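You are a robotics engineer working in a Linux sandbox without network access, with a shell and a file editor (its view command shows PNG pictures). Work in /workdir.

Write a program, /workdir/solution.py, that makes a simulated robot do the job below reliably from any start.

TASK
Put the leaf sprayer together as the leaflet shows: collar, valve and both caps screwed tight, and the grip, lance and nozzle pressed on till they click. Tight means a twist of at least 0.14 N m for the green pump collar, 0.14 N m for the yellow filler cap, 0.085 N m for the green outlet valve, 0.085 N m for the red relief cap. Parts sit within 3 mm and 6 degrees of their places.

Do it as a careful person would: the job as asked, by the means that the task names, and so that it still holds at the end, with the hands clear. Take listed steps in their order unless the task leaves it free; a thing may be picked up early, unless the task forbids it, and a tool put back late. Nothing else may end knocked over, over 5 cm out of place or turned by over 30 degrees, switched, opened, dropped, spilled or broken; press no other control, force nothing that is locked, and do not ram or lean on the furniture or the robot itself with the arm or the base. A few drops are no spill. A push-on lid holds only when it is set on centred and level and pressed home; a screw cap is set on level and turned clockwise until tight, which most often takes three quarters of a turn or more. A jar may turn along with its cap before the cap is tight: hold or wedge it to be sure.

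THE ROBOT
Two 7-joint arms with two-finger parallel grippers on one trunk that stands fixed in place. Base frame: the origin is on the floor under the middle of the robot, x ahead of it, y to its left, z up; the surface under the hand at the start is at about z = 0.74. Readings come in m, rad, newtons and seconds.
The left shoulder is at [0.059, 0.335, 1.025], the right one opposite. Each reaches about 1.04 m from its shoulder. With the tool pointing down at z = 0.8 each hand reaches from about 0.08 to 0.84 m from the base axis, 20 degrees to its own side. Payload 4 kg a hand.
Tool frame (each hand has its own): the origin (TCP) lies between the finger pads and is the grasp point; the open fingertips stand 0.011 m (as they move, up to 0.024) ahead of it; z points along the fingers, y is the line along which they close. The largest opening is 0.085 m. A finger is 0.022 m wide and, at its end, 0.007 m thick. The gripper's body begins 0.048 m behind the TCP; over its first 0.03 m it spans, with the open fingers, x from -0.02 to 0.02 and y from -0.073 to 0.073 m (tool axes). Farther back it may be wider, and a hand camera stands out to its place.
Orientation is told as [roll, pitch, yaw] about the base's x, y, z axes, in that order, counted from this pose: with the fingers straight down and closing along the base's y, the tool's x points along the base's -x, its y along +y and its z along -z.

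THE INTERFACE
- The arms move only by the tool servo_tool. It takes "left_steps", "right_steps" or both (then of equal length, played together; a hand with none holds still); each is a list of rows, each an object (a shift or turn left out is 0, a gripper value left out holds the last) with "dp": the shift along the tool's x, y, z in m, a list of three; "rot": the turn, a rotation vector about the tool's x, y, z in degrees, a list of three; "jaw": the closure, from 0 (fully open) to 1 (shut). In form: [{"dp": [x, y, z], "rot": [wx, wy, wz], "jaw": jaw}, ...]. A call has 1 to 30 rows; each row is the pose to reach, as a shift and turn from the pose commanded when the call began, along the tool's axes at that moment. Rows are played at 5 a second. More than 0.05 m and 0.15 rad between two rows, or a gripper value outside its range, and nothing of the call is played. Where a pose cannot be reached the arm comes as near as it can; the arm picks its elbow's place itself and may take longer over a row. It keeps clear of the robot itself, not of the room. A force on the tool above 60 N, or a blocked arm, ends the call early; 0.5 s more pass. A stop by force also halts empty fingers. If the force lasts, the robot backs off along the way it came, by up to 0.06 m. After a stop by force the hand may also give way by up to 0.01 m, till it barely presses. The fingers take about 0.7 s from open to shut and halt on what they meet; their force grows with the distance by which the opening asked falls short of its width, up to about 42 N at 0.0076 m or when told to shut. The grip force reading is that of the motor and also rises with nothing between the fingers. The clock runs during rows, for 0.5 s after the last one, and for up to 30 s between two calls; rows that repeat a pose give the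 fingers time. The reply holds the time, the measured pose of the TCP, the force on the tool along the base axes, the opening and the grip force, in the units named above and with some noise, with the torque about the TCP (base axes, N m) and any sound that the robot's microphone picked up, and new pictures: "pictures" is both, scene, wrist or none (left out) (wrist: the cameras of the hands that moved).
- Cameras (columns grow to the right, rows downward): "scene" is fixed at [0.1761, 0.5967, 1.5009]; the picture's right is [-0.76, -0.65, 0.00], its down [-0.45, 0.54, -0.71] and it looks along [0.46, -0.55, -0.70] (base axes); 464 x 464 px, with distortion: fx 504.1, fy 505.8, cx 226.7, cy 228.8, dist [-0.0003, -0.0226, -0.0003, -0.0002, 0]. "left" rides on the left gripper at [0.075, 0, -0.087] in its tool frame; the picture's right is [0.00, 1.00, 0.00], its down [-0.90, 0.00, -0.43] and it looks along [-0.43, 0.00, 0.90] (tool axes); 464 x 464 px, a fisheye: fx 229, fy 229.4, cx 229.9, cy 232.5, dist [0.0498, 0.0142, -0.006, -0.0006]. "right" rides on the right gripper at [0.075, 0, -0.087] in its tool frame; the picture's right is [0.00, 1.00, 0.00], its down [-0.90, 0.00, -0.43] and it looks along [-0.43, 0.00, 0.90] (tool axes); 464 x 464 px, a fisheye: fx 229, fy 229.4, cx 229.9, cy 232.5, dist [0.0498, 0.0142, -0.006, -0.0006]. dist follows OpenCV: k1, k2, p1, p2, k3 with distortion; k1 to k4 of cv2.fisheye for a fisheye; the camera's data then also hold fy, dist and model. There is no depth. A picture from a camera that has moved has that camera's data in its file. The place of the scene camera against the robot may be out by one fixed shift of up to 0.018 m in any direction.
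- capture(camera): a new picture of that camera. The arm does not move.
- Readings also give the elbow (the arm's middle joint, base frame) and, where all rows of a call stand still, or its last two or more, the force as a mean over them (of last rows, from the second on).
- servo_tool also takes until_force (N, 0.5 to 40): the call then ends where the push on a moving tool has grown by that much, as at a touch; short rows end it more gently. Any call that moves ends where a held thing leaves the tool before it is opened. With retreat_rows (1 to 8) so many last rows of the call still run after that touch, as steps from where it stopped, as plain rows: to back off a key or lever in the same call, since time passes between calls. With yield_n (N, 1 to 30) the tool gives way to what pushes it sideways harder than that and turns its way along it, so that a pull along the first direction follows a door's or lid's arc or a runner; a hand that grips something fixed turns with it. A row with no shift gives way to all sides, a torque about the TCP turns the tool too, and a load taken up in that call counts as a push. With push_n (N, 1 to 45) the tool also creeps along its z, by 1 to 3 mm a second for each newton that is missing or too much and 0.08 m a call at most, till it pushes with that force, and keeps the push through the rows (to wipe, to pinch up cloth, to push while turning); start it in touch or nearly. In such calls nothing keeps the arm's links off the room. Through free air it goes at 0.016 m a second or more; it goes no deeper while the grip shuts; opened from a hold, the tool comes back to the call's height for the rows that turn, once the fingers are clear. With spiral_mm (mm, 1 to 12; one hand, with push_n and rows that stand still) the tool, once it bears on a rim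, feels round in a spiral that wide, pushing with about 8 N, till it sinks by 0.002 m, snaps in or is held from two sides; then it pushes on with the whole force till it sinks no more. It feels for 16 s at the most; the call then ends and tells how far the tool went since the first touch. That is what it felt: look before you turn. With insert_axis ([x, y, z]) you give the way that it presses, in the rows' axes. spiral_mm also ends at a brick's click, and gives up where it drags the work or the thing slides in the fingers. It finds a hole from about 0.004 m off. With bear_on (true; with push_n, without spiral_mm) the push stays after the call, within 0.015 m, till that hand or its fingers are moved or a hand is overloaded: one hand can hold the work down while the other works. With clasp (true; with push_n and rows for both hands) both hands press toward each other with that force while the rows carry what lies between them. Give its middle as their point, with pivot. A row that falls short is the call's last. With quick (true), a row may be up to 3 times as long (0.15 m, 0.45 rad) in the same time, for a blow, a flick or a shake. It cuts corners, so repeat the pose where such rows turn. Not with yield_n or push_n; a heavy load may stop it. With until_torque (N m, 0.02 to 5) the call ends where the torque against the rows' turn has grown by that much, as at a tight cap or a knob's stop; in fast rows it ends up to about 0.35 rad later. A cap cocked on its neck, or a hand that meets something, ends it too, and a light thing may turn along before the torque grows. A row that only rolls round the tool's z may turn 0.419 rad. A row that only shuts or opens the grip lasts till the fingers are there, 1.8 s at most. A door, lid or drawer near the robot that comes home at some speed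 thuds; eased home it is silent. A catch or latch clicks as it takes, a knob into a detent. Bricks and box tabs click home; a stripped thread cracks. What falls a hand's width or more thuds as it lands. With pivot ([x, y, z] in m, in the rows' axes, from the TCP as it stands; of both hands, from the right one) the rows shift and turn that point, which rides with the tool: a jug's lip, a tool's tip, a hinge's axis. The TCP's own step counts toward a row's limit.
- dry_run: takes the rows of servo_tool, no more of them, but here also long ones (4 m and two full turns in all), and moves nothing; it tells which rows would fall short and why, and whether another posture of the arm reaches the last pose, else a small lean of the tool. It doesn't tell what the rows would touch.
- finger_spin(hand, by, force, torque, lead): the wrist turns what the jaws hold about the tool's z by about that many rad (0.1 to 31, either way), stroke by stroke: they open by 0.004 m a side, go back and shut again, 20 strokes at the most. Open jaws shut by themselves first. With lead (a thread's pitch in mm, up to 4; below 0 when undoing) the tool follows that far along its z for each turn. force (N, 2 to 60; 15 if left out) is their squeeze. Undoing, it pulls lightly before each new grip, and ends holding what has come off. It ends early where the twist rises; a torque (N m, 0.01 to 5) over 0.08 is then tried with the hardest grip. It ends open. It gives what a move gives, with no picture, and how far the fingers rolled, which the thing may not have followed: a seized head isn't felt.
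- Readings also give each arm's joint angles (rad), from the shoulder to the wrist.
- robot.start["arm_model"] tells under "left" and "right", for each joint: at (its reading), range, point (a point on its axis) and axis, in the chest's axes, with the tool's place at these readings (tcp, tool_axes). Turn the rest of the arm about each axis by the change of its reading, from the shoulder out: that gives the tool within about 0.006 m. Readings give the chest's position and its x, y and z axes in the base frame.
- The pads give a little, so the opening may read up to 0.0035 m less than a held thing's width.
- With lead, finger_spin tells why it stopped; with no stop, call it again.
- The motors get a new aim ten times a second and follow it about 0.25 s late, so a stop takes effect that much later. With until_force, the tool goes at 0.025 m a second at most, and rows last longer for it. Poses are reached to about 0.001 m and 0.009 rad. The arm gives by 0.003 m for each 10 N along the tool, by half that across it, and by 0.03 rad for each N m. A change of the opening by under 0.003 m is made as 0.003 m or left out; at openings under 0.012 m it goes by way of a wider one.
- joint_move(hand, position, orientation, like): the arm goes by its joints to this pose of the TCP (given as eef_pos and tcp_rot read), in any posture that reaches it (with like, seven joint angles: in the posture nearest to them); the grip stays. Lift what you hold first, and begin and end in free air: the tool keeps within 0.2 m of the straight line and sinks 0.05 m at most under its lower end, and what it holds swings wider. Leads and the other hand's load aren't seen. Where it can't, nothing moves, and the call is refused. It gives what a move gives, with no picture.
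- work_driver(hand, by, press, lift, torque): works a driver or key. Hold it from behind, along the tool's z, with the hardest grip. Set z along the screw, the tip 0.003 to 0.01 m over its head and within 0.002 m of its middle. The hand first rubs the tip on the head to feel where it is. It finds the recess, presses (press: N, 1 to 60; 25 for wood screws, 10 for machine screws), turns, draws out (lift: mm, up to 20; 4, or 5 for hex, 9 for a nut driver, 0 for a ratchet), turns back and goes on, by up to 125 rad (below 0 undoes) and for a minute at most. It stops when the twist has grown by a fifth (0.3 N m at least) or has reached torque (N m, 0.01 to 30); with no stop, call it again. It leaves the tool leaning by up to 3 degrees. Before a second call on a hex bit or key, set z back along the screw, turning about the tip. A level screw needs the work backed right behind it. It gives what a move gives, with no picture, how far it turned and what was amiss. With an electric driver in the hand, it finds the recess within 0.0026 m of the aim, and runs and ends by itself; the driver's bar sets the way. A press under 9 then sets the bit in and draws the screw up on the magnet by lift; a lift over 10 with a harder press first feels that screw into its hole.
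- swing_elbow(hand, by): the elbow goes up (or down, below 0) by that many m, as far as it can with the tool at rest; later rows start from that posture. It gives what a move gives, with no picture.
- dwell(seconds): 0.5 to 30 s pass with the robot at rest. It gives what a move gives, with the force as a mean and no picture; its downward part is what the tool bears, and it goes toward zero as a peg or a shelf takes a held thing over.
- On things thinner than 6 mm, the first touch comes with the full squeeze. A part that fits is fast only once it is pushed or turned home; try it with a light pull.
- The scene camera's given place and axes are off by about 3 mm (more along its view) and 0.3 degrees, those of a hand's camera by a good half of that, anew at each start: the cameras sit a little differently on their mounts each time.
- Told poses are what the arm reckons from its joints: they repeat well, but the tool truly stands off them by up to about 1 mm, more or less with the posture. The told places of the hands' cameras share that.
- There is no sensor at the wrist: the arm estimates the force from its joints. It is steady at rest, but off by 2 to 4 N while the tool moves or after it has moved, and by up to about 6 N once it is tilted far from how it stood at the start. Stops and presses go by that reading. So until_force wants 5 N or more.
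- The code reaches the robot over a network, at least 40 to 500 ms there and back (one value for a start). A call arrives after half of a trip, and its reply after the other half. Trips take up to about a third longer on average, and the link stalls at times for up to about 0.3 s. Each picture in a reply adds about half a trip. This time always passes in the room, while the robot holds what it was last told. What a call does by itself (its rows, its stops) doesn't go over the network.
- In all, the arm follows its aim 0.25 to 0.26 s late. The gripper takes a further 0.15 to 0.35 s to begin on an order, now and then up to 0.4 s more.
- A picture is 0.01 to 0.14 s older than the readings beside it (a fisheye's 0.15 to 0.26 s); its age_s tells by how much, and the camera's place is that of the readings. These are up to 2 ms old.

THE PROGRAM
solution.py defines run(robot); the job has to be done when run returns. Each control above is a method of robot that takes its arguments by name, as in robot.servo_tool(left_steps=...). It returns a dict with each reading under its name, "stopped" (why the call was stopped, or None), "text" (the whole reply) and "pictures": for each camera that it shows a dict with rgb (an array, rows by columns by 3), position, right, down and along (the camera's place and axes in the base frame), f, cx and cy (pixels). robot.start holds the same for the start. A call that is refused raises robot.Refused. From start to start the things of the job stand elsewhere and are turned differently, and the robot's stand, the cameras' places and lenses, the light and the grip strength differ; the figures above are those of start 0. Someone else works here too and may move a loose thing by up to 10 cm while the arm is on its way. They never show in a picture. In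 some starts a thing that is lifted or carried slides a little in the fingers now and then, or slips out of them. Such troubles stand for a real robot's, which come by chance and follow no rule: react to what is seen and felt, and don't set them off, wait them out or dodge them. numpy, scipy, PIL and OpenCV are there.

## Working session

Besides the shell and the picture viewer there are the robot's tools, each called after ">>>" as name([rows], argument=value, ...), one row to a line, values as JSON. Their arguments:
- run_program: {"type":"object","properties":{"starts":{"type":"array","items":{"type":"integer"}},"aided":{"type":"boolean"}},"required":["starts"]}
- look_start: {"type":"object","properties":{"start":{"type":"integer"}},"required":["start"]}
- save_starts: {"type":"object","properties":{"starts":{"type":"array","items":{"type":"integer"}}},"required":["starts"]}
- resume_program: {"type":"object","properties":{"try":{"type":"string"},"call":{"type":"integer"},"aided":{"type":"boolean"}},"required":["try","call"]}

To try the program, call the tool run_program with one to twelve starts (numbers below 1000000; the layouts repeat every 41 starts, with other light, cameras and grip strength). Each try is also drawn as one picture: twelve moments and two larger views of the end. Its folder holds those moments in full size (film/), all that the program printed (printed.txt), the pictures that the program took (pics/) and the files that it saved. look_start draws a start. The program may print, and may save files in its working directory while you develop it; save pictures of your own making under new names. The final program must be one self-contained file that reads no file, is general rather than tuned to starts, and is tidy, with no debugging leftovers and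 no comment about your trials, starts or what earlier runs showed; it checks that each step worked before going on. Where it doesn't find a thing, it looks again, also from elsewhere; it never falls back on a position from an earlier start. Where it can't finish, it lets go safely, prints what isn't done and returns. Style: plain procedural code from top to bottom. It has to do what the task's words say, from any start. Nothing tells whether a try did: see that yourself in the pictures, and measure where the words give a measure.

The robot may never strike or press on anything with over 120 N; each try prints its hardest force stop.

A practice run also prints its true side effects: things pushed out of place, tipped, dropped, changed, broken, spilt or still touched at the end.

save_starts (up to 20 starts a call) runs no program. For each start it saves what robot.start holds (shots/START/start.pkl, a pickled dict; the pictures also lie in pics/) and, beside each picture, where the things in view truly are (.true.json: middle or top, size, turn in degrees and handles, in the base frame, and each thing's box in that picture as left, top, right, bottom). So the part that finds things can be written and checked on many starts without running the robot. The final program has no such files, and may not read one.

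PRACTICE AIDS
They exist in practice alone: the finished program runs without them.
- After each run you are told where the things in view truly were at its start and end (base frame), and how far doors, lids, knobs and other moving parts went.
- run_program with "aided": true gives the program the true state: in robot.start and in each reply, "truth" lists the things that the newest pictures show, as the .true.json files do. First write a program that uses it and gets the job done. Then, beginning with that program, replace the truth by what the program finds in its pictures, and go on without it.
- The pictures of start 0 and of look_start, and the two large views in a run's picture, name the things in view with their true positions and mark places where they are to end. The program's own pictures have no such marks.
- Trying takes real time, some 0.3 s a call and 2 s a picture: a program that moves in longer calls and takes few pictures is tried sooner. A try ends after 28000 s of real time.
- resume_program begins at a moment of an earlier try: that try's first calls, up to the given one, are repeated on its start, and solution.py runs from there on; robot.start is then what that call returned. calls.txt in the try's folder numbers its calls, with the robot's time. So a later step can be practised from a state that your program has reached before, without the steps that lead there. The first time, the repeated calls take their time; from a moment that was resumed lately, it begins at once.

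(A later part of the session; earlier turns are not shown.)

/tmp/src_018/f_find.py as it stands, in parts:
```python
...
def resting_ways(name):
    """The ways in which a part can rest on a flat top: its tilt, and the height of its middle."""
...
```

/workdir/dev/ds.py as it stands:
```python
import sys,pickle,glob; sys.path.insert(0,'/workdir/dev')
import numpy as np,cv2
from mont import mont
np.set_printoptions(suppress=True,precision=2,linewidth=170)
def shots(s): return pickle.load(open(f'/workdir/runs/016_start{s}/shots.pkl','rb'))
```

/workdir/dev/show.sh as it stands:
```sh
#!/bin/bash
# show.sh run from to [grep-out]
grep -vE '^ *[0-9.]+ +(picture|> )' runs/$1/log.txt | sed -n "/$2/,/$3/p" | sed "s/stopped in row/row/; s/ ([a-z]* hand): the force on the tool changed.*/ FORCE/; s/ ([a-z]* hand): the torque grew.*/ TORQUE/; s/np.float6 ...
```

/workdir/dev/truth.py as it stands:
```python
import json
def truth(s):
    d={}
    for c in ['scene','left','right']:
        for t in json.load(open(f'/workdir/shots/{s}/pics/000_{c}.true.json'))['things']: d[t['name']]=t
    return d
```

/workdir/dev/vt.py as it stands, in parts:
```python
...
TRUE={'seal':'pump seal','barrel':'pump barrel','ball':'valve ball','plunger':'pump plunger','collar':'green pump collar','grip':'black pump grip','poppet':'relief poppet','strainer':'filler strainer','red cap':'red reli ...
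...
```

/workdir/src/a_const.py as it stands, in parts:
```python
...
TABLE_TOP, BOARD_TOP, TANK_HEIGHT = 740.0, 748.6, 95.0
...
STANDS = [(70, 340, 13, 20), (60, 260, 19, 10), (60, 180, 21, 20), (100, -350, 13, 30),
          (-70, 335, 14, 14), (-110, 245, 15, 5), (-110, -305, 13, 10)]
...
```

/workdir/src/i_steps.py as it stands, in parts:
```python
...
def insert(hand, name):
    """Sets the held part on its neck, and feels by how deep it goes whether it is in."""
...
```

```bash
cd /workdir; for s in 0 1 6 7 9 12 18 19 22 33 10 29; do echo "== $s $(grep 'tank_follows' runs/019_start$s/log.txt | sed 's/.*tank_follows //; s/ turned /@/; s/ rel (\([-0-9.]*\), \([-0-9.]*\), \([-0-9.]*\)).*/ \2 \3/' | awk '{split($1,a,"@"); if (a[2]>=690 || a[1]>1.2) printf "%s(%d,%s) ", $1,$2,$3; else if (last>=690) printf "| "; last=a[2]}')"; done
```

```text
== 0 0.5@700(-90,105.9) 0.1@704(-90,105.9) 0.1@707(-90,105.9) 0.0@711(-90,105.9) -0.0@715(-90,104.9) 0.1@719(-90,104.9) 3.5@723(-94,104.9) | -0.1@700(-94,100.4) 0.1@704(-94,100.4) -0.0@708(-94,100.4) 0.1@712(-94,100.4) -0.1@716(-94,100.4) 0.0@720(-94,100.4) 1.3@724(-96,100.4) 4.3@727(-100,100.4) | 0.1@700(-101,101.9) 0.0@704(-101,101.9) 0.0@708(-101,101.9) 0.0@712(-101,101.9) 0.0@716(-101,100.9) 0.0@720(-101,100.9) 2.3@724(-103,100.9) | 0.2@700(-103,100.9) 0.0@704(-103,100.9) 0.0@708(-103,100.9) 0.0@712(-103,100.9) -0.0@716(-103,100.9) 0.0@720(-103,100.9) 0.0@724(-103,100.9) 0.1@728(-103,99.9) 1.5@732(-105,99.9) 3.1@734(-108,99.9) 
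== 1 -0.0@700(-90,105.9) 0.0@704(-90,105.9) 0.2@708(-90,105.9) 0.2@712(-90,105.9) -0.0@716(-90,105.9) 0.2@720(-90,105.9) 0.1@724(-90,104.9) 1.0@727(-91,104.9) 3.4@730(-95,104.9) | 0.3@700(-95,100.4) 0.1@704(-95,100.4) 0.0@708(-95,100.4) 0.1@712(-95,100.4) 0.0@716(-95,100.4) -0.0@720(-95,100.4) 0.0@724(-95,100.4) 0.0@728(-95,100.4) -0.1@732(-95,100.4) 2.6@736(-98,100.4) | 0.2@700(-98,101.9) 0.0@704(-98,101.9) 0.0@708(-98,101.9) 0.0@712(-98,101.9) 0.0@716(-98,100.9) 0.1@720(-98,100.9) 0.0@724(-98,100.9) 0.0@728(-98,100.9) 0.4@732(-98,100.9) 3.9@735(-102,100.9) 
== 6 0.1@700(-90,105.9) 0.2@704(-90,105.9) 0.1@708(-90,105.9) 0.1@712(-90,105.9) 0.3@716(-90,104.9) -0.0@719(-90,104.9) 0.8@723(-91,104.9) 3.2@726(-94,104.9) | -0.1@700(-94,100.4) -0.2@704(-94,100.4) -0.0@708(-94,100.4) 0.1@712(-94,100.4) 0.0@716(-94,100.4) 0.0@720(-94,100.4) 1.1@724(-95,100.4) 3.1@727(-98,100.4) | 0.1@700(-99,101.9) -0.0@704(-99,101.9) 0.0@708(-99,101.9) 0.0@712(-99,101.9) 0.0@716(-99,101.9) 0.0@720(-99,100.9) 0.5@724(-99,100.9) 3.7@727(-103,100.9) | 0.2@700(-104,100.9) 0.0@704(-104,100.9) 0.2@708(-104,100.9) -0.0@712(-104,99.9) 0.0@716(-104,99.9) 2.9@720(-107,99.9) 
== 7 -0.4@700(-90,105.9) -0.1@704(-90,105.9) -0.0@709(-90,105.9) 0.0@713(-90,105.9) -0.0@716(-90,105.9) 0.1@720(-90,104.9) -0.1@724(-90,104.9) 3.4@729(-93,104.9) | 0.0@700(-94,100.4) -0.0@704(-94,100.4) -0.0@708(-94,100.4) 0.0@712(-94,100.4) 0.3@716(-94,100.4) 0.0@720(-94,100.4) 1.4@724(-95,100.4) 3.8@726(-99,100.4) | 0.2@700(-100,101.9) -0.0@704(-100,101.9) 0.1@708(-100,101.9) -0.0@712(-100,101.9) 0.0@716(-100,101.9) 0.1@720(-100,100.9) 0.5@724(-100,100.9) 0.2@727(-100,100.9) 3.9@731(-104,100.9) | -0.6@700(-105,100.9) 0.4@705(-105,100.9) 0.1@708(-105,100.9) 0.2@712(-105,99.9) 2.4@716(-108,99.9) 
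== 9 0.8@700(-91,105.9) -0.2@703(-91,105.9) -0.4@707(-91,105.9) -0.0@712(-91,105.9) 0.1@716(-91,105.9) 0.1@720(-91,104.9) 0.8@724(-92,104.9) 3.9@727(-96,104.9) 
== 12 0.3@700(-90,105.9) 0.0@704(-90,105.9) -0.0@708(-90,105.9) -0.0@712(-90,105.9) -0.0@716(-90,104.9) 0.1@720(-90,104.9) 0.2@724(-90,104.9) 0.1@727(-90,104.9) 1.1@731(-91,104.9) 3.9@734(-95,104.9) | -0.1@700(-97,100.4) 0.1@704(-97,100.4) -0.0@708(-97,100.4) 0.0@712(-97,100.4) 0.1@716(-97,100.4) -0.0@720(-97,100.4) -0.0@724(-97,100.4) 0.0@728(-97,100.4) 0.0@732(-97,100.4) 3.0@736(-99,100.4) | 0.2@700(-100,101.9) -0.0@704(-100,101.9) -0.0@708(-100,101.9) 0.0@712(-100,101.9) -0.0@716(-100,100.9) -0.0@720(-100,100.9) 1.3@724(-101,100.9) 4.1@727(-105,100.9) | 0.2@700(-103,100.9) 0.0@704(-103,99.9) 2.1@708(-105,99.9) 3.2@710(-108,99.9) 
== 18 0.3@700(-91,105.9) 0.0@704(-91,105.9) 0.1@708(-91,105.9) 0.2@712(-91,105.9) 0.2@715(-91,104.9) -0.1@719(-91,104.9) 2.8@723(-94,104.9) | -0.2@700(-94,100.4) -0.0@704(-94,100.4) 0.0@708(-94,100.4) 0.1@712(-94,100.4) -0.0@716(-94,100.4) 0.0@720(-94,100.4) 0.1@724(-94,100.4) 0.3@728(-94,100.4) 0.0@732(-95,100.4) 1.9@736(-96,100.4) 4.3@738(-101,100.4) | 0.1@700(-101,101.9) 0.0@704(-101,101.9) 0.1@708(-101,101.9) -0.0@712(-101,101.9) 0.0@716(-101,100.9) 0.0@720(-101,100.9) 0.1@724(-101,100.9) 0.8@728(-102,100.9) 4.3@731(-106,100.9) | -0.2@700(-106,100.9) -0.0@704(-106,100.9) -0.0@708(-106,100.9) 0.0@712(-106,100.9) -0.0@716(-106,100.9) 0.0@720(-106,100.9) 0.0@724(-106,100.9) 0.1@728(-106,100.9) -0.0@732(-106,100.9) 0.0@736(-106,99.9) 0.3@740(-106,99.9) 3.4@744(-109,99.9) 
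== 19 0.3@700(-90,105.9) -0.1@704(-90,105.9) 0.0@708(-90,105.9) 0.2@712(-90,105.9) 0.1@715(-90,105.9) -0.0@719(-90,104.9) 1.6@723(-91,104.9) 3.7@726(-95,104.9) | -0.2@700(-95,100.4) 0.1@704(-95,100.4) 0.1@708(-95,100.4) 0.0@712(-95,100.4) -0.0@716(-95,100.4) 0.0@720(-95,100.4) 0.6@724(-96,100.4) 3.6@727(-100,100.4) | 0.1@700(-100,101.9) 0.0@704(-100,101.9) 0.0@708(-100,101.9) 0.0@712(-100,101.9) 0.0@716(-100,100.9) 0.0@720(-100,100.9) 2.2@724(-102,100.9) 3.6@726(-105,100.9) | 0.0@700(-105,100.9) -0.0@704(-105,100.9) 0.0@708(-105,100.9) -0.1@712(-105,100.9) 0.0@716(-105,100.9) 0.1@720(-105,99.9) 0.0@724(-105,99.9) 2.8@728(-108,99.9) 
== 22 1.0@700(-91,105.9) -0.1@703(-91,105.9) -0.2@707(-91,105.9) -0.1@711(-91,105.9) 0.2@715(-91,104.9) -0.2@719(-91,104.9) 2.1@723(-93,104.9) 4.0@725(-97,104.9) | -0.2@700(-96,100.4) -0.1@704(-96,100.4) 0.0@708(-96,100.4) 0.0@712(-96,100.4) -0.0@716(-96,100.4) 0.0@720(-96,100.4) 2.5@724(-99,100.4) | 0.1@700(-99,101.9) 0.0@704(-99,101.9) 0.1@708(-99,101.9) -0.0@712(-99,100.9) 0.0@716(-99,100.9) 1.1@720(-100,100.9) 3.4@723(-104,100.9) | 0.3@700(-104,100.9) 0.1@704(-104,100.9) -0.1@708(-104,100.9) -0.0@712(-104,100.9) 0.0@716(-104,99.9) 0.3@720(-104,99.9) 0.4@723(-105,99.9) 3.3@727(-108,99.9) 
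== 33 0.0@700(-90,105.9) -0.1@704(-90,105.9) 0.2@708(-90,105.9) -0.0@712(-90,105.9) 0.0@716(-90,104.9) 0.2@720(-90,104.9) 3.1@724(-93,104.9) | -0.4@700(-107,100.4) -0.1@704(-107,100.4) 0.0@709(-107,100.4) -0.0@713(-107,100.4) -0.1@717(-107,100.4) 0.0@721(-107,100.4) 0.1@725(-108,100.4) 4.1@728(-112,100.4) | 0.1@700(-112,101.9) 0.0@704(-112,101.9) 0.0@708(-112,101.9) -0.0@712(-112,101.9) 0.0@716(-112,100.9) -0.0@720(-112,100.9) 3.1@724(-115,100.9) | 0.2@700(-115,100.9) 0.2@704(-115,100.9) -0.0@708(-116,100.9) -0.0@712(-116,99.9) -0.1@716(-116,99.9) 4.0@720(-119,99.9) 
== 10 0.5@700(-90,105.9) -0.1@703(-90,105.9) 0.2@708(-90,105.9) 0.2@711(-90,105.9) 0.1@715(-90,104.9) 0.1@719(-90,104.9) 2.0@723(-92,104.9) 3.9@725(-96,104.9) | -0.1@700(-96,100.4) -0.0@704(-96,100.4) -0.0@708(-96,100.4) 0.0@712(-96,100.4) 0.0@716(-96,100.4) -0.1@720(-96,100.4) 1.5@724(-98,100.4) -0.1@727(-98,100.4) 0.2@731(-98,100.4) 0.2@735(-98,100.4) 0.0@738(-98,100.4) 3.9@742(-102,100.4) | 0.2@700(-103,101.9) 0.0@704(-103,101.9) 0.0@708(-103,101.9) 0.0@712(-103,101.9) 0.0@716(-103,100.9) 0.0@720(-103,100.9) 1.9@724(-105,100.9) 3.7@726(-108,100.9) | 0.2@700(-109,100.9) 0.1@704(-109,100.9) 0.1@708(-109,100.9) 0.1@712(-109,100.9) 0.1@716(-109,100.9) 0.0@719(-109,99.9) 0.0@723(-109,99.9) 0.0@727(-109,99.9) -0.1@731(-109,99.9) 0.0@735(-109,99.9) 0.0@739(-109,99.9) 3.2@743(-112,99.9) 
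== 29 0.1@700(-90,105.9) 0.0@704(-90,105.9) 0.1@708(-90,105.9) 0.1@712(-90,105.9) 0.1@716(-90,104.9) 0.1@720(-90,104.9) 2.3@724(-92,104.9) | 0.2@698(-93,100.4) -0.0@702(-93,100.4) -0.1@706(-93,100.4) 0.0@710(-93,100.4) -0.0@714(-93,100.4) -0.0@718(-93,100.4) -0.0@722(-93,100.4) 0.0@726(-94,100.4) 2.5@730(-96,100.4) | 0.1@700(-96,101.9) 0.0@704(-96,101.9) 0.0@708(-96,101.9) 0.0@712(-96,101.9) -0.0@716(-96,100.9) 0.0@720(-96,100.9) 0.9@724(-97,100.9) 4.2@727(-101,100.9) | 0.3@700(-101,99.9) 1.8@704(-103,99.9) 3.7@706(-107,99.9) 
```

```bash
cd /workdir; grep "track_tank True\|MOUNT" runs/019_start33/log.txt | sed 's/cpu.*//' | awk '/MOUNT/{print; next} {n=split($0,a,"]"); split(a[2],b," "); if (last!="" && (b[1]-last>1.5||last-b[1]>1.5)) print; last=b[1]}' | cut -c1-140; echo; grep -B6 -A3 "TROUBLE in travel the left" runs/019_start22/log.txt | grep -v "picture\|> " | cut -c1-260; echo; dev/show.sh 019_start19 'MOUNT lance' 'MOUNT filter' | head -24;  echo; dev/show.sh 019_start10 'MOUNT valve' 'plan_stroke' | head -24
```

```text
  60.1 === MOUNT seal call 32
 107.5 === MOUNT barrel call 43
 132.5 === MOUNT ball call 54
 159.4 === MOUNT plunger call 66
 200.2 === MOUNT collar call 85
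 218.8 === MOUNT collar call 95
 328.6   track_tank True sup 0.64 at [ 654.4 -149.9  748.7] -3.3 err [-1.   0.6  0.1] -0.3 
 332.9 === MOUNT grip call 158
 397.0 === MOUNT poppet call 184
 466.5  track_tank True sup 0.79 at [ 624.7 -138.2  748.5] -17.2 err [-0.8  0.4 -0.1] -0.2 
 493.8 === MOUNT strainer call 244
 520.2 === MOUNT red cap call 257
 671.0   track_tank True sup 0.69 at [ 622.2 -141.3  748.3] -21.6 err [-0.4 -0.9 -0.3] 0.4 
 675.2 === MOUNT yellow cap call 353
 789.8   track_tank True sup 0.70 at [ 625.4 -143.1  748.3] -25.0 err [-0.4 -0.2 -0.3] -0.0 
 794.2 === MOUNT dip tube call 418
 819.2 === MOUNT valve call 429
 933.0   track_tank True sup 0.70 at [ 624.5 -140.6  748.6] -29.7 err [-0.9  0.1 -0. ] -0.7 
 937.2 === MOUNT lance call 490
 967.9 === MOUNT filter call 504
 994.7 === MOUNT nozzle call 516
1013.3  track_tank True sup 0.45 at [ 627.4 -138.   748.7] -34.5 err [1.6 2.9 0.1] -4.5 

 109.8  look_closely True sup 0.48 err [-0.2  0.6 -0.4] tilt 0/0 cpu 0.1
 113.2  #48 servo l 11 {'until_force': 7} p [120.5 327.5 110.4] sl 0 yaw -41.8 F [ 0.6  0.5 -1. ] Tz -0.11 w 58.1 q [ 1.   0.1  1.3 -0.8]  
 115.2  #49 servo l 1  p [120.4 327.5 110.5] sl 0 yaw -41.7 F [ 0.6  0.5 -1. ] Tz -0.10 w 41.9 q [ 1.   0.1  1.3 -0.8]  
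 116.7  #50 servo l 4  p [119.6 327.5 145.7] sl 0 yaw -41.7 F [-0.2 -0.1 -0.2] Tz -0.01 w 41.9 q [ 1.   0.1  1.4 -0.8]  
 118.7  #51 servo l 13  p [ 97.6 282.4 263.3] sl 0 yaw -49.3 F [ 0.4 -0.6 -1.1] Tz 0.12 w 0.0 q [ 0.9  0.1  1.7 -0.8] HEARD thud STOP stopped in row 5 (left hand): the held thing left the tool; the commanded pose is now the measured one
 118.7  TROUBLE in travel the left hand was stopped on its way
 118.7  TROUBLE in insert the left hand was stopped on its way

 824.6 === MOUNT lance call 429
 824.6 plan_move None
 824.6 plan_move None
 824.6 plan_move None cpu 3.3
 830.0 #430 r 2 p [8.2 -15.8 225.6] sl 0 yaw 9.9 F [0.2 0.1 1.3] Tz -0.27 w 30.2 
 830.0 track_tank True sup 0.77 at [609.5 -45.7 747.9] -18.1 err [-0.4 0.1 -0.7] -0.1
 830.0 === MOUNT lance call 431
 834.3 #432 r 15 p [-64.6 258.5 169.6] sl 24 yaw 7.5 F [0.6 0.1 -0.2] Tz -0.02 w 30.2 
 834.3 track_tank False sup 0.00 at [609.5 -45.7 747.9] -18.1 err [-0.4 0.1 -0.7] -0.1
 834.3 search_parts missing []
 834.3 plan_move left slant 16 lean 16 w 32
 841.5 #434 r 28 p [37.6 -528.8 252.3] sl 0 yaw 0.1 F [-0.7 0.9 0.6] Tz -0.23 w 30.2 
 844.4 #435 l 11 p [-47.5 356. 143.4] sl 16 yaw -165.3 F [0.3 0. 0.3] Tz 0.00 w 32.4 
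 844.4 look_closely True sup 0.73 err [0.1 -0.1 0.1] tilt 0/0
 847.6 #437 l 11 uf7 p [-40.3 346. 99.6] sl 16 yaw -165.3 F [0.2 0.3 0.9] Tz -0.03 w 32.4 
 849.5 #438 l 1 p [-40.4 346. 100. ] sl 16 yaw -165.3 F [0.2 0.3 1. ] Tz -0.04 w 15.1 
 851.0 #439 l 4 p [-40.2 345.5 135.3] sl 16 yaw -165.3 F [0.6 -1.1 -1.2] Tz -0.05 w 15.1 
 855.5 #440 l 18 p [31.8 4.1 274.2] sl 16 yaw -153.4 F [0.2 0.1 -0.4] Tz 0.01 w 15.1 
 855.5 look_in_hand sup 0.33 moved [-0.2 -0. -0. ] [-0. -0.1 -0. ] err [-0.4 0.5 -0.9] tilt 0/0 | before err [-0.3 0.3 -0.9] tilt 0/0
 855.5 track_tank True sup 0.74 at [609.9 -46.4 748.6] -18.0 err [0. -0.7 -0. ] -0.0
 859.7 #442 l 15 uf7 p [31.9 4.1 246.3] sl 16 yaw -153.1 F [0. 0.5 5.2] Tz -0.19 w 15.1 
 859.7 lower z 146.8
 861.3 #443 l 5 p [31.9 4. 246. ] sl 17 yaw -153.1 F [1.4 -0.8 13.8] Tz -0.12 w 15.1 
 863.1 #444 l 5 p [31.8 4.3 245.1] sl 17 yaw -152.9 F [0.9 -1.4 21.4] Tz -0.02 w 15.1 HEARD snap 

 797.3 === MOUNT valve call 433
 797.3 plan_move None cpu 1.8
 797.3 plan_move None cpu 1.8
 797.3 plan_move None cpu 2.4
 805.0 #434 r 3 p [-3.1 -18. 224.7] sl 0 yaw -29.8 F [-0.1 -0.6 0. ] Tz -0.03 w 26.4 
 805.0 track_tank True sup 0.78 at [592.3 -48.6 746.8] -18.5 err [-1.6 1.1 -1.8] -0.5
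 805.0 track_tank True sup 0.78 at [592.3 -48.6 746.8] -18.5 err [-1.6 1.1 -1.8] -0.5
 805.0 look_at_seat True [0.1 -0.3 0.9] tilt 0.4 sup 0.47 TRUE seat [-0.1 -0.2 15.4] tilt 0 relyaw 45
 805.0 === MOUNT valve call 435
 807.4 #436 r 6 p [-65.1 -182.2 190.8] sl 0 yaw -10.0 F [-0.6 0.8 -1.8] Tz 0.04 w 26.4 
 807.4 track_tank True sup 0.86 at [593.3 -49.3 748. ] -18.3 err [-0.6 0.4 -0.6] -0.3
 807.4 search_parts missing []
 807.4 plan_move right slant 16 lean 90 w 37 cpu 1.6
 811.6 #438 r 7 p [-79.9 -125.5 77.8] sl 16 yaw -29.2 F [0.4 -1. -0.1] Tz 0.00 w 37.2 
 811.6 look_closely True sup 0.68 err [1. -0.7 0.7] tilt 95/95
 814.5 #440 r 10 uf7 p [-69.9 -132. 35. ] sl 16 yaw -28.9 F [0.2 1. 0.7] Tz 0.19 w 37.2 
 815.8 #441 r 1 p [-69.9 -132.1 35.1] sl 16 yaw -28.9 F [0.3 0.9 0.9] Tz 0.19 w 20.7 
 817.2 #442 r 4 p [-70.1 -131.8 69.6] sl 16 yaw -28.9 F [-0.8 -1. -0.6] Tz 0.08 w 20.7 
 823.9 #443 r 28 p [48.1 -19.9 197.4] sl 90 yaw 11.8 F [-1. 0.4 -0.7] Tz 0.15 w 20.4 
 823.9 look_in_hand sup 0.48 moved [-0. -0.3 0. ] [-0. 0.1 0.2] err [2.5 -0.7 -0.1] tilt 0/1 | before err [2.9 -0.6 -0.1] tilt 0/1
 823.9 track_tank True sup 0.60 at [593.2 -49.3 748.9] -18.2 err [-0.7 0.4 0.3] -0.2
 827.6 #445 r 12 uf7 p [48.8 -20.5 165.2] sl 90 yaw 11.9 F [-0.1 1.7 0.4] Tz 0.11 w 20.4 STOP row 12 FORCE
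 827.6 lower z 106.2
 828.8 #446 r 1 p [47.8 -19.9 165.1] sl 90 yaw 11.8 F [-0.5 0.7 0.5] Tz 0.02 w 28.5 
```

```bash
cd /workdir; dev/show.sh 019_start33 'MOUNT grip' 'MOUNT strainer' | grep -v "^ *[0-9.]* travel" | grep -v "r 4 p\|l 4 p" | head -70; dev/show.sh 019_start33 'MOUNT nozzle' 'FINAL' | grep -v "^ *[0-9.]* travel" | head -24
```

```text
 332.9 === MOUNT grip call 158
 332.9 plan_move None cpu 5.0
 332.9 plan_move left slant 8 lean 8 w 56
 342.1 #159 r 16 p [-150.6 -419.9 251.5] sl 0 yaw -0.1 F [1.9 0.8 -1.1] Tz -0.18 w 63.6 
 346.5 #160 l 18 p [97.3 350.9 80.4] sl 8 yaw -108.7 F [-0.1 -0.4 -1.5] Tz 0.17 w 55.9 
 346.5 look_closely True sup 0.76 err [0.1 0.9 0.1] tilt 0/0
 349.8 #162 l 11 uf7 p [101.2 348.9 35.3] sl 8 yaw -108.8 F [0.3 1.7 -1.5] Tz 0.04 w 55.9 
 351.7 #163 l 1 p [101.7 349.2 36.1] sl 8 yaw -108.8 F [0.2 1.4 -1.4] Tz 0.03 w 39.1 
 358.1 #165 l 20 p [-199.4 39.6 44.3] sl 8 yaw -105.1 F [-0.3 1.8 -2.1] Tz 0.01 w 39.1 
 358.1 look_in_hand sup 0.51 moved [-0.6 -0.4 -0. ] [-0. -0. -0.] err [-0.4 -0.1 -1. ] tilt 0/1 | before err [0.1 -0.7 -0.9] tilt 0/1
 360.5 #167 l 7 uf7 p [-199.1 39.2 27.2] sl 8 yaw -105.1 F [0. -0.2 -1. ] Tz 0.08 w 39.1 
 361.8 #168 l 1 p [-199.1 39.1 27.4] sl 8 yaw -105.1 F [-0.1 -0.1 -0.9] Tz 0.08 w 46.8 
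 363.2 look_closely True sup 0.87 err [0.6 1.2 -0.5] tilt 0/0
 363.2 plan_move right slant 0 lean 0 w 56
 369.1 #171 l 23 p [-215.3 698.7 251.5] sl 0 yaw -90.1 F [0.2 0.5 -1.4] Tz 0.10 w 46.8 
 373.4 #172 r 17 p [-196.5 40.1 73.1] sl 0 yaw -0.0 F [2.3 0.2 1. ] Tz -0.08 w 56.4 
 373.4 look_closely True sup 0.74 err [0. 0.1 -0.5] tilt 0/0
 376.6 #174 r 11 uf7 p [-197.1 38.9 27.5] sl 0 yaw -0.0 F [1.8 -0.7 0.7] Tz 0.07 w 56.4 
 378.6 #175 r 1 p [-197. 38.9 27.9] sl 0 yaw -0.0 F [1.8 -0.7 0.7] Tz 0.07 w 40.1 
 384.2 #177 r 16 p [0.3 58.6 220. ] sl 0 yaw -63.4 F [2.7 0.5 -2.1] Tz -0.30 w 40.1 
 384.2 look_in_hand sup 0.70 moved [-0.4 0.2 -0. ] [0. -0.1 0. ] err [-0.2 -0.9 0.6] tilt 0/1 | before err [0.1 -0.6 0.6] tilt 0/1
 384.2 track_tank True sup 0.87 at [655. -149.9 748. ] -3.2 err [-0.3 -0.3 -0.6] -0.2
 388.5 #179 r 16 uf7 p [0.4 58. 193.5] sl 0 yaw -63.4 F [3. 0.4 0.6] Tz -0.14 w 40.1 STOP row 16 FORCE
 388.5 lower z 156.9
 390.6 #180 r 7 p [-0.2 57.7 192.8] sl 0 yaw -63.4 F [1.7 1. 12.6] Tz -0.18 w 40.1 
 392.5 #181 r 5 p [-0.9 57.1 191.7] sl 0 yaw -63.4 F [3.5 0.7 20.1] Tz -0.12 w 40.1 HEARD snap 
 394.2 #182 r 5 p [-1. 57.2 192.2] sl 0 yaw -63.4 F [4.3 0.3 0.3] Tz -0.22 w 40.1 
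 394.2 press True
 395.5 #183 r 1 p [-1.2 57.1 191.3] sl 0 yaw -63.4 F [3.8 0.1 -0.7] Tz -0.07 w 48.5 
 397.0 === MOUNT poppet call 184
 397.0 plan_move right slant 16 lean 16 w 35
 401.1 #185 r 13 p [-102.5 351.9 85.5] sl 16 yaw -16.1 F [0.6 1.7 -1. ] Tz -0.31 w 35.3 
 401.1 look_closely True sup 0.63 err [-0. 0.1 -0.4] tilt 0/0
 404.3 #187 r 11 uf7 p [-101.1 363.6 42.2] sl 16 yaw -16.1 F [3.1 -0.9 0.5] Tz 0.04 w 35.3 
 405.8 #188 r 1 p [-101. 363.5 42.5] sl 16 yaw -16.1 F [3.2 -0.8 0.7] Tz 0.03 w 18.7 
 412.2 #190 r 19 p [-37.2 -5.2 170.5] sl 16 yaw -18.2 F [1. 2. -2.6] Tz -0.12 w 18.7 
 412.2 look_in_hand sup 0.54 moved [-1. 0.1 -0.7] [-0.3 -13.2 0.3] err [-0.6 -3.2 -0.4] tilt 13/0 | before err [0.3 0.2 -0.9] tilt 0/0
 413.9 #192 r 3 p [-37.5 -8.2 168.6] sl 29 yaw -17.7 F [2.9 1.1 -2.3] Tz 0.00 w 18.7 
 413.9 look_in_hand sup 0.61 moved [0.2 -0. 0. ] [-0. -0. -0.] err [-1.3 -2.9 -1. ] tilt 0/13 | before err [-1.4 -3.1 -1.1] tilt 0/13
 413.9 track_tank True sup 0.82 at [653.7 -149.7 748.7] -3.2 err [-1.6 -0.2 0.1] -0.2
 416.9 #194 r 13 uf7 p [-37.5 -8.8 150.5] sl 29 yaw -17.7 F [1.6 0.6 0.5] Tz 0.03 w 18.7 STOP row 9 FORCE
 416.9 lower z 109.9
 422.8 feel_for_hole [-0.4 -2.3 -0. ]
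 424.3 #199 r 5 uf7 p [-37.3 -10.7 141.5] sl 29 yaw -17.6 F [2.3 0.9 -1.6] Tz 0.13 w 18.7 STOP row 4 FORCE
 424.3 lower z 100.9
 435.6 #207 r 1 p [-37.8 -11.5 140.3] sl 29 yaw -17.6 F [1.7 2.2 -5.5] Tz -0.15 w 18.7 
 435.6 feel_for_hole None
 436.7 #208 r 2 p [-36.9 -11.1 161.6] sl 29 yaw -17.6 F [0.9 1.7 -5.6] Tz -0.13 w 18.7 
 437.9 #209 r 2 p [-38.3 -8.6 168.5] sl 29 yaw -17.7 F [3.1 1.3 -6.4] Tz 0.05 w 18.7 
 437.9 look_in_hand sup 0.68 moved [-0.4 -0.1 -0. ] [-0. -0.1 0. ] err [-0.5 -3.4 -1.5] tilt 0/8 | before err [-0.3 -3. -1.3] tilt 0/8
 437.9 track_tank False sup 0.25 at [653.7 -149.7 748.7] -3.2 err [14.5 -2.5 0.1] 10.8
 440.2 #211 r 6 p [-2. -17. 226.2] sl 0 yaw -9.8 F [2.3 0.5 -2.3] Tz -0.18 w 18.7 
 440.2 track_tank False sup 0.16 at [653.7 -149.7 748.7] -3.2 err [30.2 -9.1 0.1] 13.8
 442.3 #213 r 5 p [-55.3 78.8 295.1] sl 0 yaw 9.8 F [2.5 0.1 -3.1] Tz -0.05 w 18.7 
 446.4 #215 r 14 p [-107.1 -63.2 294.2] sl 0 yaw -70.2 F [3.4 1.1 -2. ] Tz -0.12 w 18.7 
 450.1 #217 r 9 p [-37.6 -8. 168.3] sl 29 yaw -31.3 F [2.8 1.3 -2.6] Tz 0.17 w 18.7 
 450.1 look_in_hand sup 0.57 moved [-0.2 -0.2 -0. ] [0. -0. 0.] err [-1.3 -3.6 -1. ] tilt 0/8 | before err [-1.1 -3.5 -0.9] tilt 0/8
 452.8 #219 r 12 uf7 p [-38.1 -7.8 150.8] sl 29 yaw -31.3 F [1.2 0.6 -0.4] Tz -0.09 w 18.7 STOP row 9 FORCE
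 452.8 lower z 110.0
 464.2 #227 r 1 p [-38.2 -7.4 150.6] sl 30 yaw -31.4 F [1.8 0.6 -2.2] Tz -0.09 w 18.7 
 464.2 feel_for_hole None
 465.3 #228 r 2 p [-38.7 -7.4 161.3] sl 30 yaw -31.4 F [3.8 -0.7 -3.5] Tz 0.03 w 18.7 
 466.5 #229 r 2 p [-37.5 -8.2 168.7] sl 30 yaw -31.4 F [1.3 0.3 -3.4] Tz -0.09 w 18.7 
 466.5 look_in_hand sup 0.60 moved [0.1 -0.4 0. ] [0. 0. 0.] err [-1.6 -2.4 -0.6] tilt 0/8 | before err [-1.3 -2.7 -0.6] tilt 0/8
 466.5 track_tank True sup 0.79 at [624.7 -138.2 748.5] -17.2 err [-0.8 0.4 -0.1] -0.2
 469.4 #231 r 13 uf7 p [-37.6 -7.6 150.9] sl 29 yaw -31.4 F [2.1 1.2 -0.7] Tz -0.08 w 18.7 STOP row 10 FORCE
 469.4 lower z 110.1
 475.6 feel_for_hole [-0.4 -2.3 -0. ]
 477.2 #236 r 5 uf7 p [-37.5 -10.4 136.3] sl 29 yaw -31.4 F [1.5 -1.4 -5.4] Tz 0.08 w 18.7 STOP row 5 FORCE
 477.2 lower z 95.5
 994.7 === MOUNT nozzle call 516
 994.7 plan_move right slant 10 lean 80 w 40
1000.1 #517 r 17 p [164.1 -252.6 73.1] sl 10 yaw -84.9 F [0.2 0.6 -2.3] Tz -0.03 w 39.6 
1000.1 look_closely True sup 0.77 err [-0.2 -0. -0.2] tilt 90/90 yaw 96/95
1003.6 #519 r 12 uf7 p [156.7 -256.7 29.3] sl 10 yaw -84.6 F [1.8 0.7 -0.8] Tz 0.16 w 39.6 
1004.9 #520 r 1 p [156.9 -256.6 29.8] sl 10 yaw -84.6 F [1.8 0.7 -0.6] Tz 0.16 w 23.5 
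1006.4 #521 r 4 p [156.8 -256.2 64.4] sl 10 yaw -84.6 F [1.1 0.9 -2.2] Tz -0.13 w 23.5 
1013.3 #522 r 29 p [39.1 -16.3 269.2] sl 80 yaw -18.0 F [2. 2.1 -0.6] Tz 0.01 w 23.5 
1013.3 look_in_hand sup 0.48 moved [0.3 -0.2 0. ] [-0. 0.1 -0.1] err [0.2 -0.1 0.1] tilt 0/0 yaw 150/-120 | before err [0.4 -0.3 -0.1] tilt 0/0 yaw 150/-120
1013.3 track_tank True sup 0.45 at [627.4 -138. 748.7] -34.5 err [1.6 2.9 0.1] -4.5
1017.7 #524 r 16 uf7 p [39.9 -16.6 238.7] sl 80 yaw -22.8 F [1. 1.7 5.4] Tz 0.14 w 23.5 
1017.7 lower z 229.9
1019.4 #525 r 5 p [39.3 -17.3 233.1] sl 80 yaw -22.9 F [4.7 3.5 8.1] Tz 0.18 w 23.5 HEARD snap 
1020.5 #526 r 2 p [39.4 -17.2 233.2] sl 80 yaw -22.9 F [3.1 3.2 -0.9] Tz 0.23 w 23.5 
1020.5 press True
1021.8 #527 r 1 p [39. -17.2 232.9] sl 80 yaw -22.9 F [2.5 3.3 -1.5] Tz 0.22 w 31.9 
1023.3 #528 r 4 p [47.8 -60.7 240.8] sl 80 yaw -22.9 F [2.1 3.4 -2.7] Tz -0.17 w 31.9 
1024.4 #529 l 2 p [-515.9 492.4 251.6] sl 0 yaw -90.0 F [1. 0.1 -2.6] Tz 0.20 w 22.8 
1027.9 #530 r 14 p [117.2 -431.1 250.7] sl 0 yaw -0.2 F [0.7 0.8 -2.6] Tz -0.09 w 31.9 
1031.0 #531 r 12 p [-25.6 -51.7 311.1] sl 24 yaw 72.8 F [2.1 0.4 -2.4] Tz -0.02 w 31.9 
1034.1 #533 r 10 p [11.6 -12.9 319. ] sl 0 yaw 9.9 F [1.5 0.8 -1.8] Tz -0.20 w 31.9 
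1038.1 #535 r 15 p [117.4 -431.2 251.4] sl 0 yaw -0.1 F [2. 0.2 -2.3] Tz -0.13 w 31.9 
1042.7 #536 l 19 p [-93.7 -7.2 292.1] sl 36 yaw -4.4 F [-0.6 2.2 -3.3] Tz 0.00 w 22.8 
1042.7 FINAL seal TRUE seat [0.4 -0.1 115.4] tilt 0 relyaw 137
```

```bash
cd /workdir; cat > /tmp/a.py <<'E'
import sys; sys.path.insert(0,'/workdir/dev')
exec(open('/workdir/dev/vt.py').read())
import truth as TR, collections
np.set_printoptions(suppress=True,precision=1,linewidth=170)
for n,tn in TRUE.items():
    ways=resting_ways(n); odd=[]; cnt=collections.Counter()
    for N in range(41):
        t=TR.truth(N)
        if tn not in t: continue
        K=np.array([*t['sprayer tank']['centre'][:2],0])*1000+[0,25.5,BOARD_TOP]; c=np.array(t[tn]['centre'])*1000-K; tilt=t[tn]['tilt']
        if n=='ball': continue
        if min(abs(w[0]-tilt) for w in ways)>1.5:
            ds=min(np.hypot(c[0]-x,c[1]-y)-r for x,y,r,h in STANDS); de=abs(max(abs(c[0])-150,abs(c[1])-400))
            odd.append('%d:%d(z%.0f e%.0f s%.0f)'%(N,tilt,c[2],de,ds))
        else: cnt[round(tilt)]+=1
    print(n,[(a,round(b,1)) for a,b in ways],dict(cnt),' '.join(odd))
E
python /tmp/a.py; grep -h "look_in_hand" runs/019_start*/log.txt | wc -l; for s in 0 1 6 7 9 12 18 19 22 33 10 29; do grep "look_in_hand\|MOUNT" runs/019_start$s/log.txt | python3 -c "
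import sys,re
import numpy as np
for l in sys.stdin:
    if 'MOUNT' in l: n=l.split('MOUNT')[1].split('call')[0].strip(); first=True; continue
    m=re.search(r'sup (\S+) moved \[(.*?)\] \[(.*?)\] err \[(.*?)\] tilt (\d+)/(\d+).*before err \[(.*?)\] tilt (\d+)/(\d+)',l)
    if not m: continue
    mv,rot,e,b=[np.array(m[k].split(),float) for k in (2,3,4,7)]
    if n=='valve': e=e*[0,0,1]; b=b*[0,0,1]
    if first and (np.linalg.norm(b)>2.2 or np.linalg.norm(e)>2.2 or (n!='ball' and abs(int(m[8])-int(m[9]))>2) or np.linalg.norm(rot)>3): print($s,n,l[8:170].strip())
    first=False
"; done
```

```text
seal [(0, 4.0)] {0: 29} 0:13(z0 e20 s265) 1:24(z3 e3 s105) 3:17(z1 e11 s103) 10:19(z1 e8 s127) 13:15(z0 e13 s222) 14:13(z0 e18 s134) 15:17(z1 e10 s89) 18:22(z2 e5 s193) 19:16(z1 e12 s137) 25:13(z0 e20 s257) 31:21(z2 e5 s242) 34:16(z1 e13 s122)
barrel [(0, np.float64(48.0)), (86, np.float64(18.2)), (180, np.float64(48.0))] {0: 36, 86: 2, 85: 3} 
ball [(0, 9.4)] {} 
plunger [(0, np.float64(54.5)), (93, np.float64(8.2))] {0: 41} 
collar [(0, np.float64(16.5)), (90, np.float64(26.7)), (180, np.float64(16.5))] {0: 35} 11:19(z15 e6 s73) 18:14(z14 e14 s81) 24:16(z14 e10 s59) 32:12(z13 e20 s70) 34:12(z12 e22 s82) 39:12(z13 e18 s81)
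grip [(0, np.float64(14.5)), (53, np.float64(16.3)), (90, np.float64(20.0)), (180, np.float64(14.5))] {0: 38} 0:55(z7 e16 s83) 13:4(z15 e123 s13)
poppet [(0, np.float64(14.0)), (78, np.float64(8.5)), (90, np.float64(9.5)), (180, np.float64(14.0))] {0: 41} 
strainer [(0, np.float64(26.0)), (83, np.float64(22.9)), (180, np.float64(26.0))] {0: 30, 83: 11} 
red cap [(0, np.float64(14.0)), (90, np.float64(14.8)), (180, np.float64(14.0))] {0: 35, 90: 5} 29:24(z10 e13 s40)
yellow cap [(0, np.float64(13.5)), (90, np.float64(29.5)), (180, np.float64(13.5))] {0: 36} 3:15(z12 e10 s101) 15:13(z10 e16 s89) 19:11(z10 e22 s113) 24:11(z10 e24 s127) 26:14(z11 e12 s97)
dip tube [(0, np.float64(53.0)), (87, np.float64(7.3)), (180, np.float64(53.0))] {0: 41} 
valve [(0, np.float64(29.5)), (95, np.float64(14.1)), (180, np.float64(29.5))] {94: 15, 95: 19, 96: 1} 2:106(z8 e21 s86) 13:84(z9 e21 s95) 16:80(z10 e13 s43) 17:110(z9 e8 s196) 29:106(z8 e20 s181) 39:84(z7 e23 s59)
lance [(0, np.float64(44.5)), (91, np.float64(8.8)), (180, np.float64(44.5))] {0: 41} 
filter [(0, np.float64(9.5)), (72, np.float64(7.0)), (90, np.float64(7.9)), (180, np.float64(9.5))] {0: 40, 180: 1} 
nozzle [(0, np.float64(17.0)), (90, np.float64(12.0)), (180, np.float64(17.0))] {0: 7, 90: 32} 8:108(z5 e18 s88) 21:73(z3 e16 s101)
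195
0 seal look_in_hand sup 0.73 moved [-0.4  0.5  0. ] [ 0.1 -0.  -0. ] err [ 1.   0.8 -0.7] tilt 0/4 | before err [ 0.3  0.9 -0.8] tilt 0/4
0 grip look_in_hand sup 0.60 moved [-1.  -0.8 -0. ] [0. 0. 0.] err [0.7 0.8 1.2] tilt 0/4 | before err [ 0.8 -0.4  1.4] tilt 0/4
1 seal look_in_hand sup 0.83 moved [-1.1 -0.6 -0. ] [ 0.2  0.  -0. ] err [ 0.2  0.8 -2.3] tilt 0/1 | before err [ 0.5 -0.4 -2.5] tilt 0/1
1 strainer look_in_hand sup 0.65 moved [-1.6  0.5  3.4] [ 0.2 -2.6  0.1] err [ 0.  -0.7 -3.4] tilt 3/0 | before err [0.4 0.4 0.3] tilt 0/0
1 dip tube look_in_hand sup 0.30 moved [-0.6  0.1 -0. ] [-0.  0. -0.] err [ -9.8 -19.8  -9.3] tilt 0/26 | before err [ -9.6 -19.3  -9. ] tilt 0/26
6 poppet look_in_hand sup 0.57 moved [0.  0.3 0. ] [-0.  -0.1 -0. ] err [ 0.9  1.4 -2. ] tilt 0/1 | before err [ 1.1  1.1 -2. ] tilt 0/1
7 lance look_in_hand sup 0.43 moved [ 0.4 -0.   0. ] [-0.  -0.1 -0. ] err [-0.6  0.3 -2.3] tilt 0/0 | before err [-0.9  0.5 -2.5] tilt 0/0
12 grip look_in_hand sup 0.85 moved [ 1.3 -0.4  4. ] [ 0.4 -1.4  0.4] err [-1.8 -1.4 -1.1] tilt 89/89 | before err [-0.3 -0.3  2.7] tilt 90/89
12 red cap look_in_hand sup 0.68 moved [-2.8 -0.  -0. ] [0.  0.2 0. ] err [ 0.9 -3.6 -4.2] tilt 0/0 | before err [ 0.5 -0.8 -4.2] tilt 0/0
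12 yellow cap look_in_hand sup 0.82 moved [-1.8  0.5  2. ] [ 0.  -0.7  0. ] err [-0.6 -1.9 -2.3] tilt 1/0 | before err [ 0.2 -0.2 -0.4] tilt 0/0
12 dip tube look_in_hand sup 0.30 moved [-1.7 -0.  -0. ] [-0.   0.1 -0. ] err [-4.3 -8.5 -3.7] tilt 0/8 | before err [-3.5 -7.1 -3.5] tilt 0/8
12 dip tube look_in_hand sup 0.46 moved [-1.1 -0.4 -0. ] [0.4 0.  0.4] err [0.4 0.7 2.2] tilt 0/1 | before err [ 1.4 -0.   3. ] tilt 0/1
12 valve look_in_hand sup 0.63 moved [0.2 0.1 0. ] [-0.  -0.1 -0.2] err [ 2.7 -0.6  2.2] tilt 0/5 | before err [ 2.5 -0.5  2. ] tilt 0/5
18 seal look_in_hand sup 0.83 moved [-0.5  0.3  0. ] [ 0.1 -0.1 -0. ] err [ 0.9 -0.2 -2.3] tilt 0/0 | before err [ 0.8  0.4 -2.4] tilt 0/0
18 barrel look_in_hand sup 0.69 moved [0.1 0.4 0. ] [-0.3  0.2  0.1] err [ 1.4  2.1 -0.2] tilt 1/0 | before err [ 0.8  1.9 -0.2] tilt 0/0
18 filter look_in_hand sup 0.65 moved [-1.4 -0.2 -0. ] [ 0.   0.1 -0. ] err [ 1.6  1.9 -0. ] tilt 90/89 | before err [0.8 1.2 0.9] tilt 90/89
19 yellow cap look_in_hand sup 0.76 moved [-0.3 -0.6 -0. ] [0.1 0.1 0. ] err [-1.1  0.2 -2.1] tilt 0/3 | before err [-0.5 -0.1 -2.2] tilt 0/3
22 nozzle look_in_hand sup 0.47 moved [-0.2 -0.  -0. ] [-0.   0.   0.3] err [-0.6  0.7 -1.6] tilt 0/3 yaw 162/-109 | before err [-0.6  0.8 -1.4] tilt 0/3 yaw 162/-109
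33 poppet look_in_hand sup 0.54 moved [-1.   0.1 -0.7] [ -0.3 -13.2   0.3] err [-0.6 -3.2 -0.4] tilt 13/0 | before err [ 0.3  0.2 -0.9] tilt 0/0
33 yellow cap look_in_hand sup 0.87 moved [-2.7 -0.3  2.6] [-0.1 -0.7  0. ] err [-0.7 -1.6 -2.3] tilt 1/0 | before err [-0.1  1.1  0.2] tilt 0/0
33 valve look_in_hand sup 0.61 moved [-1.3 -0.1 -0. ] [ 0.3 -0.3  0.8] err [ 1.9  1.5 -1.9] tilt 1/3 | before err [ 2.4  2.2 -0.7] tilt 0/3
10 seal look_in_hand sup 0.69 moved [-0.8 -0.1 -0. ] [ 0.1 -0.  -0. ] err [-0.3  0.5 -1.3] tilt 0/6 | before err [ 0.4  0.  -1.3] tilt 0/6
10 barrel look_in_hand sup 0.63 moved [-1.4  0.1 -0. ] [-0.  -0.1 -0. ] err [1.2 1.  2. ] tilt 0/1 | before err [1.7 2.  3. ] tilt 0/1
10 poppet look_in_hand sup 0.49 moved [-0.1 -0.3  0. ] [ 0. -0. -0.] err [1.4 2.  1.2] tilt 0/0 | before err [1.5 1.8 1.2] tilt 0/0
10 red cap look_in_hand sup 0.34 moved [ 0.7 -0.2  0. ] [0. 0. 0.] err [-0.6  0.4  2.3] tilt 0/180 | before err [-0.2  0.2  1.7] tilt 0/180
10 red cap look_in_hand sup 0.59 moved [ 0.6 -0.3  0. ] [ 0.1  0.1 -0.1] err [-0.9 -0.2  2.1] tilt 90/90 | before err [-0.4 -0.3  1.7] tilt 90/90
10 yellow cap look_in_hand sup 0.76 moved [-0.7 -0.8  2.3] [-0.1 -0.6  0. ] err [-1.3 -0.3 -2.6] tilt 1/0 | before err [-0.2 -0.  -0.3] tilt 0/0
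```

```bash
cd /workdir; for s in 0 1 6 7 9 12 18 19 22 33 10 29; do grep "lower z\|MOUNT\|feel_for_hole [N[]" runs/019_start$s/log.txt | python3 -c "
import sys,re
cur=None;out=[]
for l in sys.stdin:
    if 'MOUNT' in l: cur=[l.split('MOUNT')[1].split('call')[0].strip()]; out.append(cur)
    elif 'lower' in l: cur.append(l.split()[3])
    else: cur.append('F' if '[' in l else 'none')
print($s,' | '.join(' '.join(c) for c in out if len(c)>2))
"; done;  cat runs/019_start*/log.txt | grep "lower z\|MOUNT" | python3 -c "
import sys,collections
d=collections.defaultdict(list)
for l in sys.stdin:
    if 'MOUNT' in l: n=l.split('MOUNT')[1].split('call')[0].strip()
    else: d[n].append(float(l.split()[3]))
for n in d: print(n,sorted(d[n]))
"; grep -h "look_at_rod" runs/019_start*/log.txt | cut -c9-130; grep -h "look_at_seat" runs/019_start*/log.txt | grep False | cut -c9-130
```

```text
0 lance 155.9 F 147.5
1 strainer 106.1 F 67.2 | dip tube 83.3 F 78.7 F 16.7
6 lance 156.0 F 147.6 | nozzle 241.8 F 230.7
7 plunger 127.8 F 57.6 | lance 155.4 F 147.1
9 
12 grip 169.4 none 168.8 F 159.3 none 169.0 none | strainer 108.1 F 70.6 | red cap 115.1 F 102.3 | dip tube 91.3 none 90.2 none 90.1 none | dip tube 31.7 F 17.9
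18 nozzle 242.8 F 231.0
19 
22 red cap 118.3 F 109.7 F 106.2 | filter 232.9 F 225.0
33 plunger 127.5 F 58.4 | poppet 109.9 F 100.9 none 110.0 none 110.1 F 95.5 | strainer 109.3 F 70.8
10 red cap 123.4 none 123.7 none 123.6 none | filter 233.7 F 225.1
29 grip 162.3 F 155.7 | valve 120.6 F 106.5
seal [119.4, 119.5, 119.6, 119.7, 119.9, 120.1, 120.1, 120.2, 120.3, 120.4, 120.5, 121.4]
barrel [34.5, 35.1, 35.7, 35.8, 36.0, 36.0, 36.1, 36.3, 36.3, 36.3, 36.5, 37.9]
ball [129.0, 129.1, 129.5, 129.8, 129.8, 129.9, 130.0, 130.0, 130.3, 130.3, 130.5, 130.8]
plunger [56.7, 57.2, 57.3, 57.5, 57.5, 57.5, 57.6, 57.8, 57.8, 58.1, 58.3, 58.4, 127.5, 127.8]
collar [111.1, 111.1, 111.3, 111.3, 111.4, 111.4, 111.4, 111.6, 111.7, 111.7, 111.9, 112.7]
grip [155.7, 156.1, 156.2, 156.2, 156.3, 156.4, 156.4, 156.5, 156.6, 156.8, 156.9, 158.2, 159.3, 162.3, 168.8, 169.0, 169.4]
poppet [92.8, 93.0, 93.0, 93.4, 93.4, 93.5, 93.6, 93.8, 93.9, 94.3, 95.3, 95.5, 100.9, 109.9, 110.0, 110.1]
strainer [67.2, 70.4, 70.6, 70.7, 70.7, 70.8, 70.9, 71.1, 71.2, 71.3, 71.9, 71.9, 106.1, 108.1, 109.3]
red cap [102.3, 105.6, 106.2, 106.5, 106.6, 106.6, 106.7, 106.8, 107.0, 107.1, 108.2, 109.7, 115.1, 118.3, 123.4, 123.6, 123.7]
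yellow cap [105.1, 105.2, 105.3, 105.8, 106.4, 106.5, 106.8, 106.8, 106.8, 107.0, 107.6]
dip tube [15.1, 15.2, 15.3, 15.4, 15.8, 15.8, 16.0, 16.2, 16.2, 16.7, 17.9, 31.7, 78.7, 83.3, 90.1, 90.2, 91.3]
valve [103.5, 105.6, 105.8, 105.9, 106.0, 106.2, 106.5, 106.7, 106.7, 107.4, 120.6]
lance [146.7, 146.8, 147.1, 147.1, 147.3, 147.5, 147.6, 147.8, 147.9, 147.9, 155.4, 155.9, 156.0]
filter [223.9, 224.0, 224.1, 224.3, 224.4, 224.5, 224.6, 224.6, 225.0, 225.1, 232.9, 233.7]
nozzle [229.9, 229.9, 230.2, 230.7, 231.0, 231.0, 231.1, 231.5, 231.8, 233.2, 241.8, 242.8]
look_at_rod True sup 0.47 top [  7.   48.2 165.7] err [ 0.9  0.5 -1.5] tilt 7/6 cpu 0.5
look_at_rod True sup 0.44 top [  1.8  46.7 165.8] err [ 0.3  0.1 -1. ] tilt 6/6 cpu 0.5
look_at_rod True sup 0.67 top [  9.3  52.6 165.9] err [ 0.4  1.8 -1.5] tilt 6/6 cpu 0.5
look_at_rod True sup 0.45 top [  7.6  49.4 166. ] err [ 0.2  0.4 -1. ] tilt 6/6 cpu 0.5
look_at_rod True sup 0.63 top [  5.7  48.2 166.2] err [ 1.5  0.8 -1.2] tilt 6/6 cpu 0.4
look_at_rod True sup 0.49 top [  4.5  48.1 166.2] err [-0.3 -0.2 -0.6] tilt 6/6 cpu 0.4
look_at_rod True sup 0.38 top [  8.2  63.5 166.1] err [ 0.4  1.4 -0.4] tilt 5/6 cpu 0.4
look_at_rod True sup 0.44 top [ 10.6  56.3 166.3] err [-0.8  0.7 -0.5] tilt 6/6 cpu 0.4
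look_at_rod True sup 0.49 top [ 10.2  58.1 166.6] err [ 0.   0.  -0.3] tilt 6/6 cpu 0.6
 look_at_rod True sup 0.36 top [ 11.2  58.3 166.5] err [-0.6  0.4 -0.5] tilt 6/6 cpu 0.3
look_at_rod True sup 0.75 top [ -3.4  47.9 165.6] err [-0.4  0.7 -2. ] tilt 6/6 cpu 0.4
look_at_rod True sup 0.44 top [  2.4  57.6 166.7] err [ 0.4 -0.4 -0.4] tilt 1/1 cpu 0.4
look_at_rod True sup 0.46 top [ 11.3  60.6 165.9] err [ 0.2  0.2 -0.9] tilt 6/6 cpu 0.4
look_at_seat False [2.6 0.1 1.3] tilt 3.1 sup 0.22 TRUE seat [ 4.4 33.4 57.4] tilt 78 relyaw 66 cpu 0.0
look_at_seat False [ 2.5 -0.6 -1.4] tilt 3.0 sup 0.20 TRUE seat [ 4.4 33.4 57.4] tilt 78 relyaw 66 cpu 0.0
look_at_seat False [ 3.  -0.9 -2.4] tilt 3.6 sup 0.27 TRUE seat [ 4.4 33.4 57.4] tilt 78 relyaw 66 cpu 0.0
look_at_seat False [ 0.   0.  -0.5] tilt 0.2 sup 0.27 TRUE seat [ 0.9  0.4 93.4] tilt 0 relyaw 88 cpu 0.0
look_at_seat False [-0.   0.3 -0.7] tilt 0.7 sup 0.35 TRUE seat [ 0.9  0.4 93.4] tilt 0 relyaw 88 cpu 0.0
```

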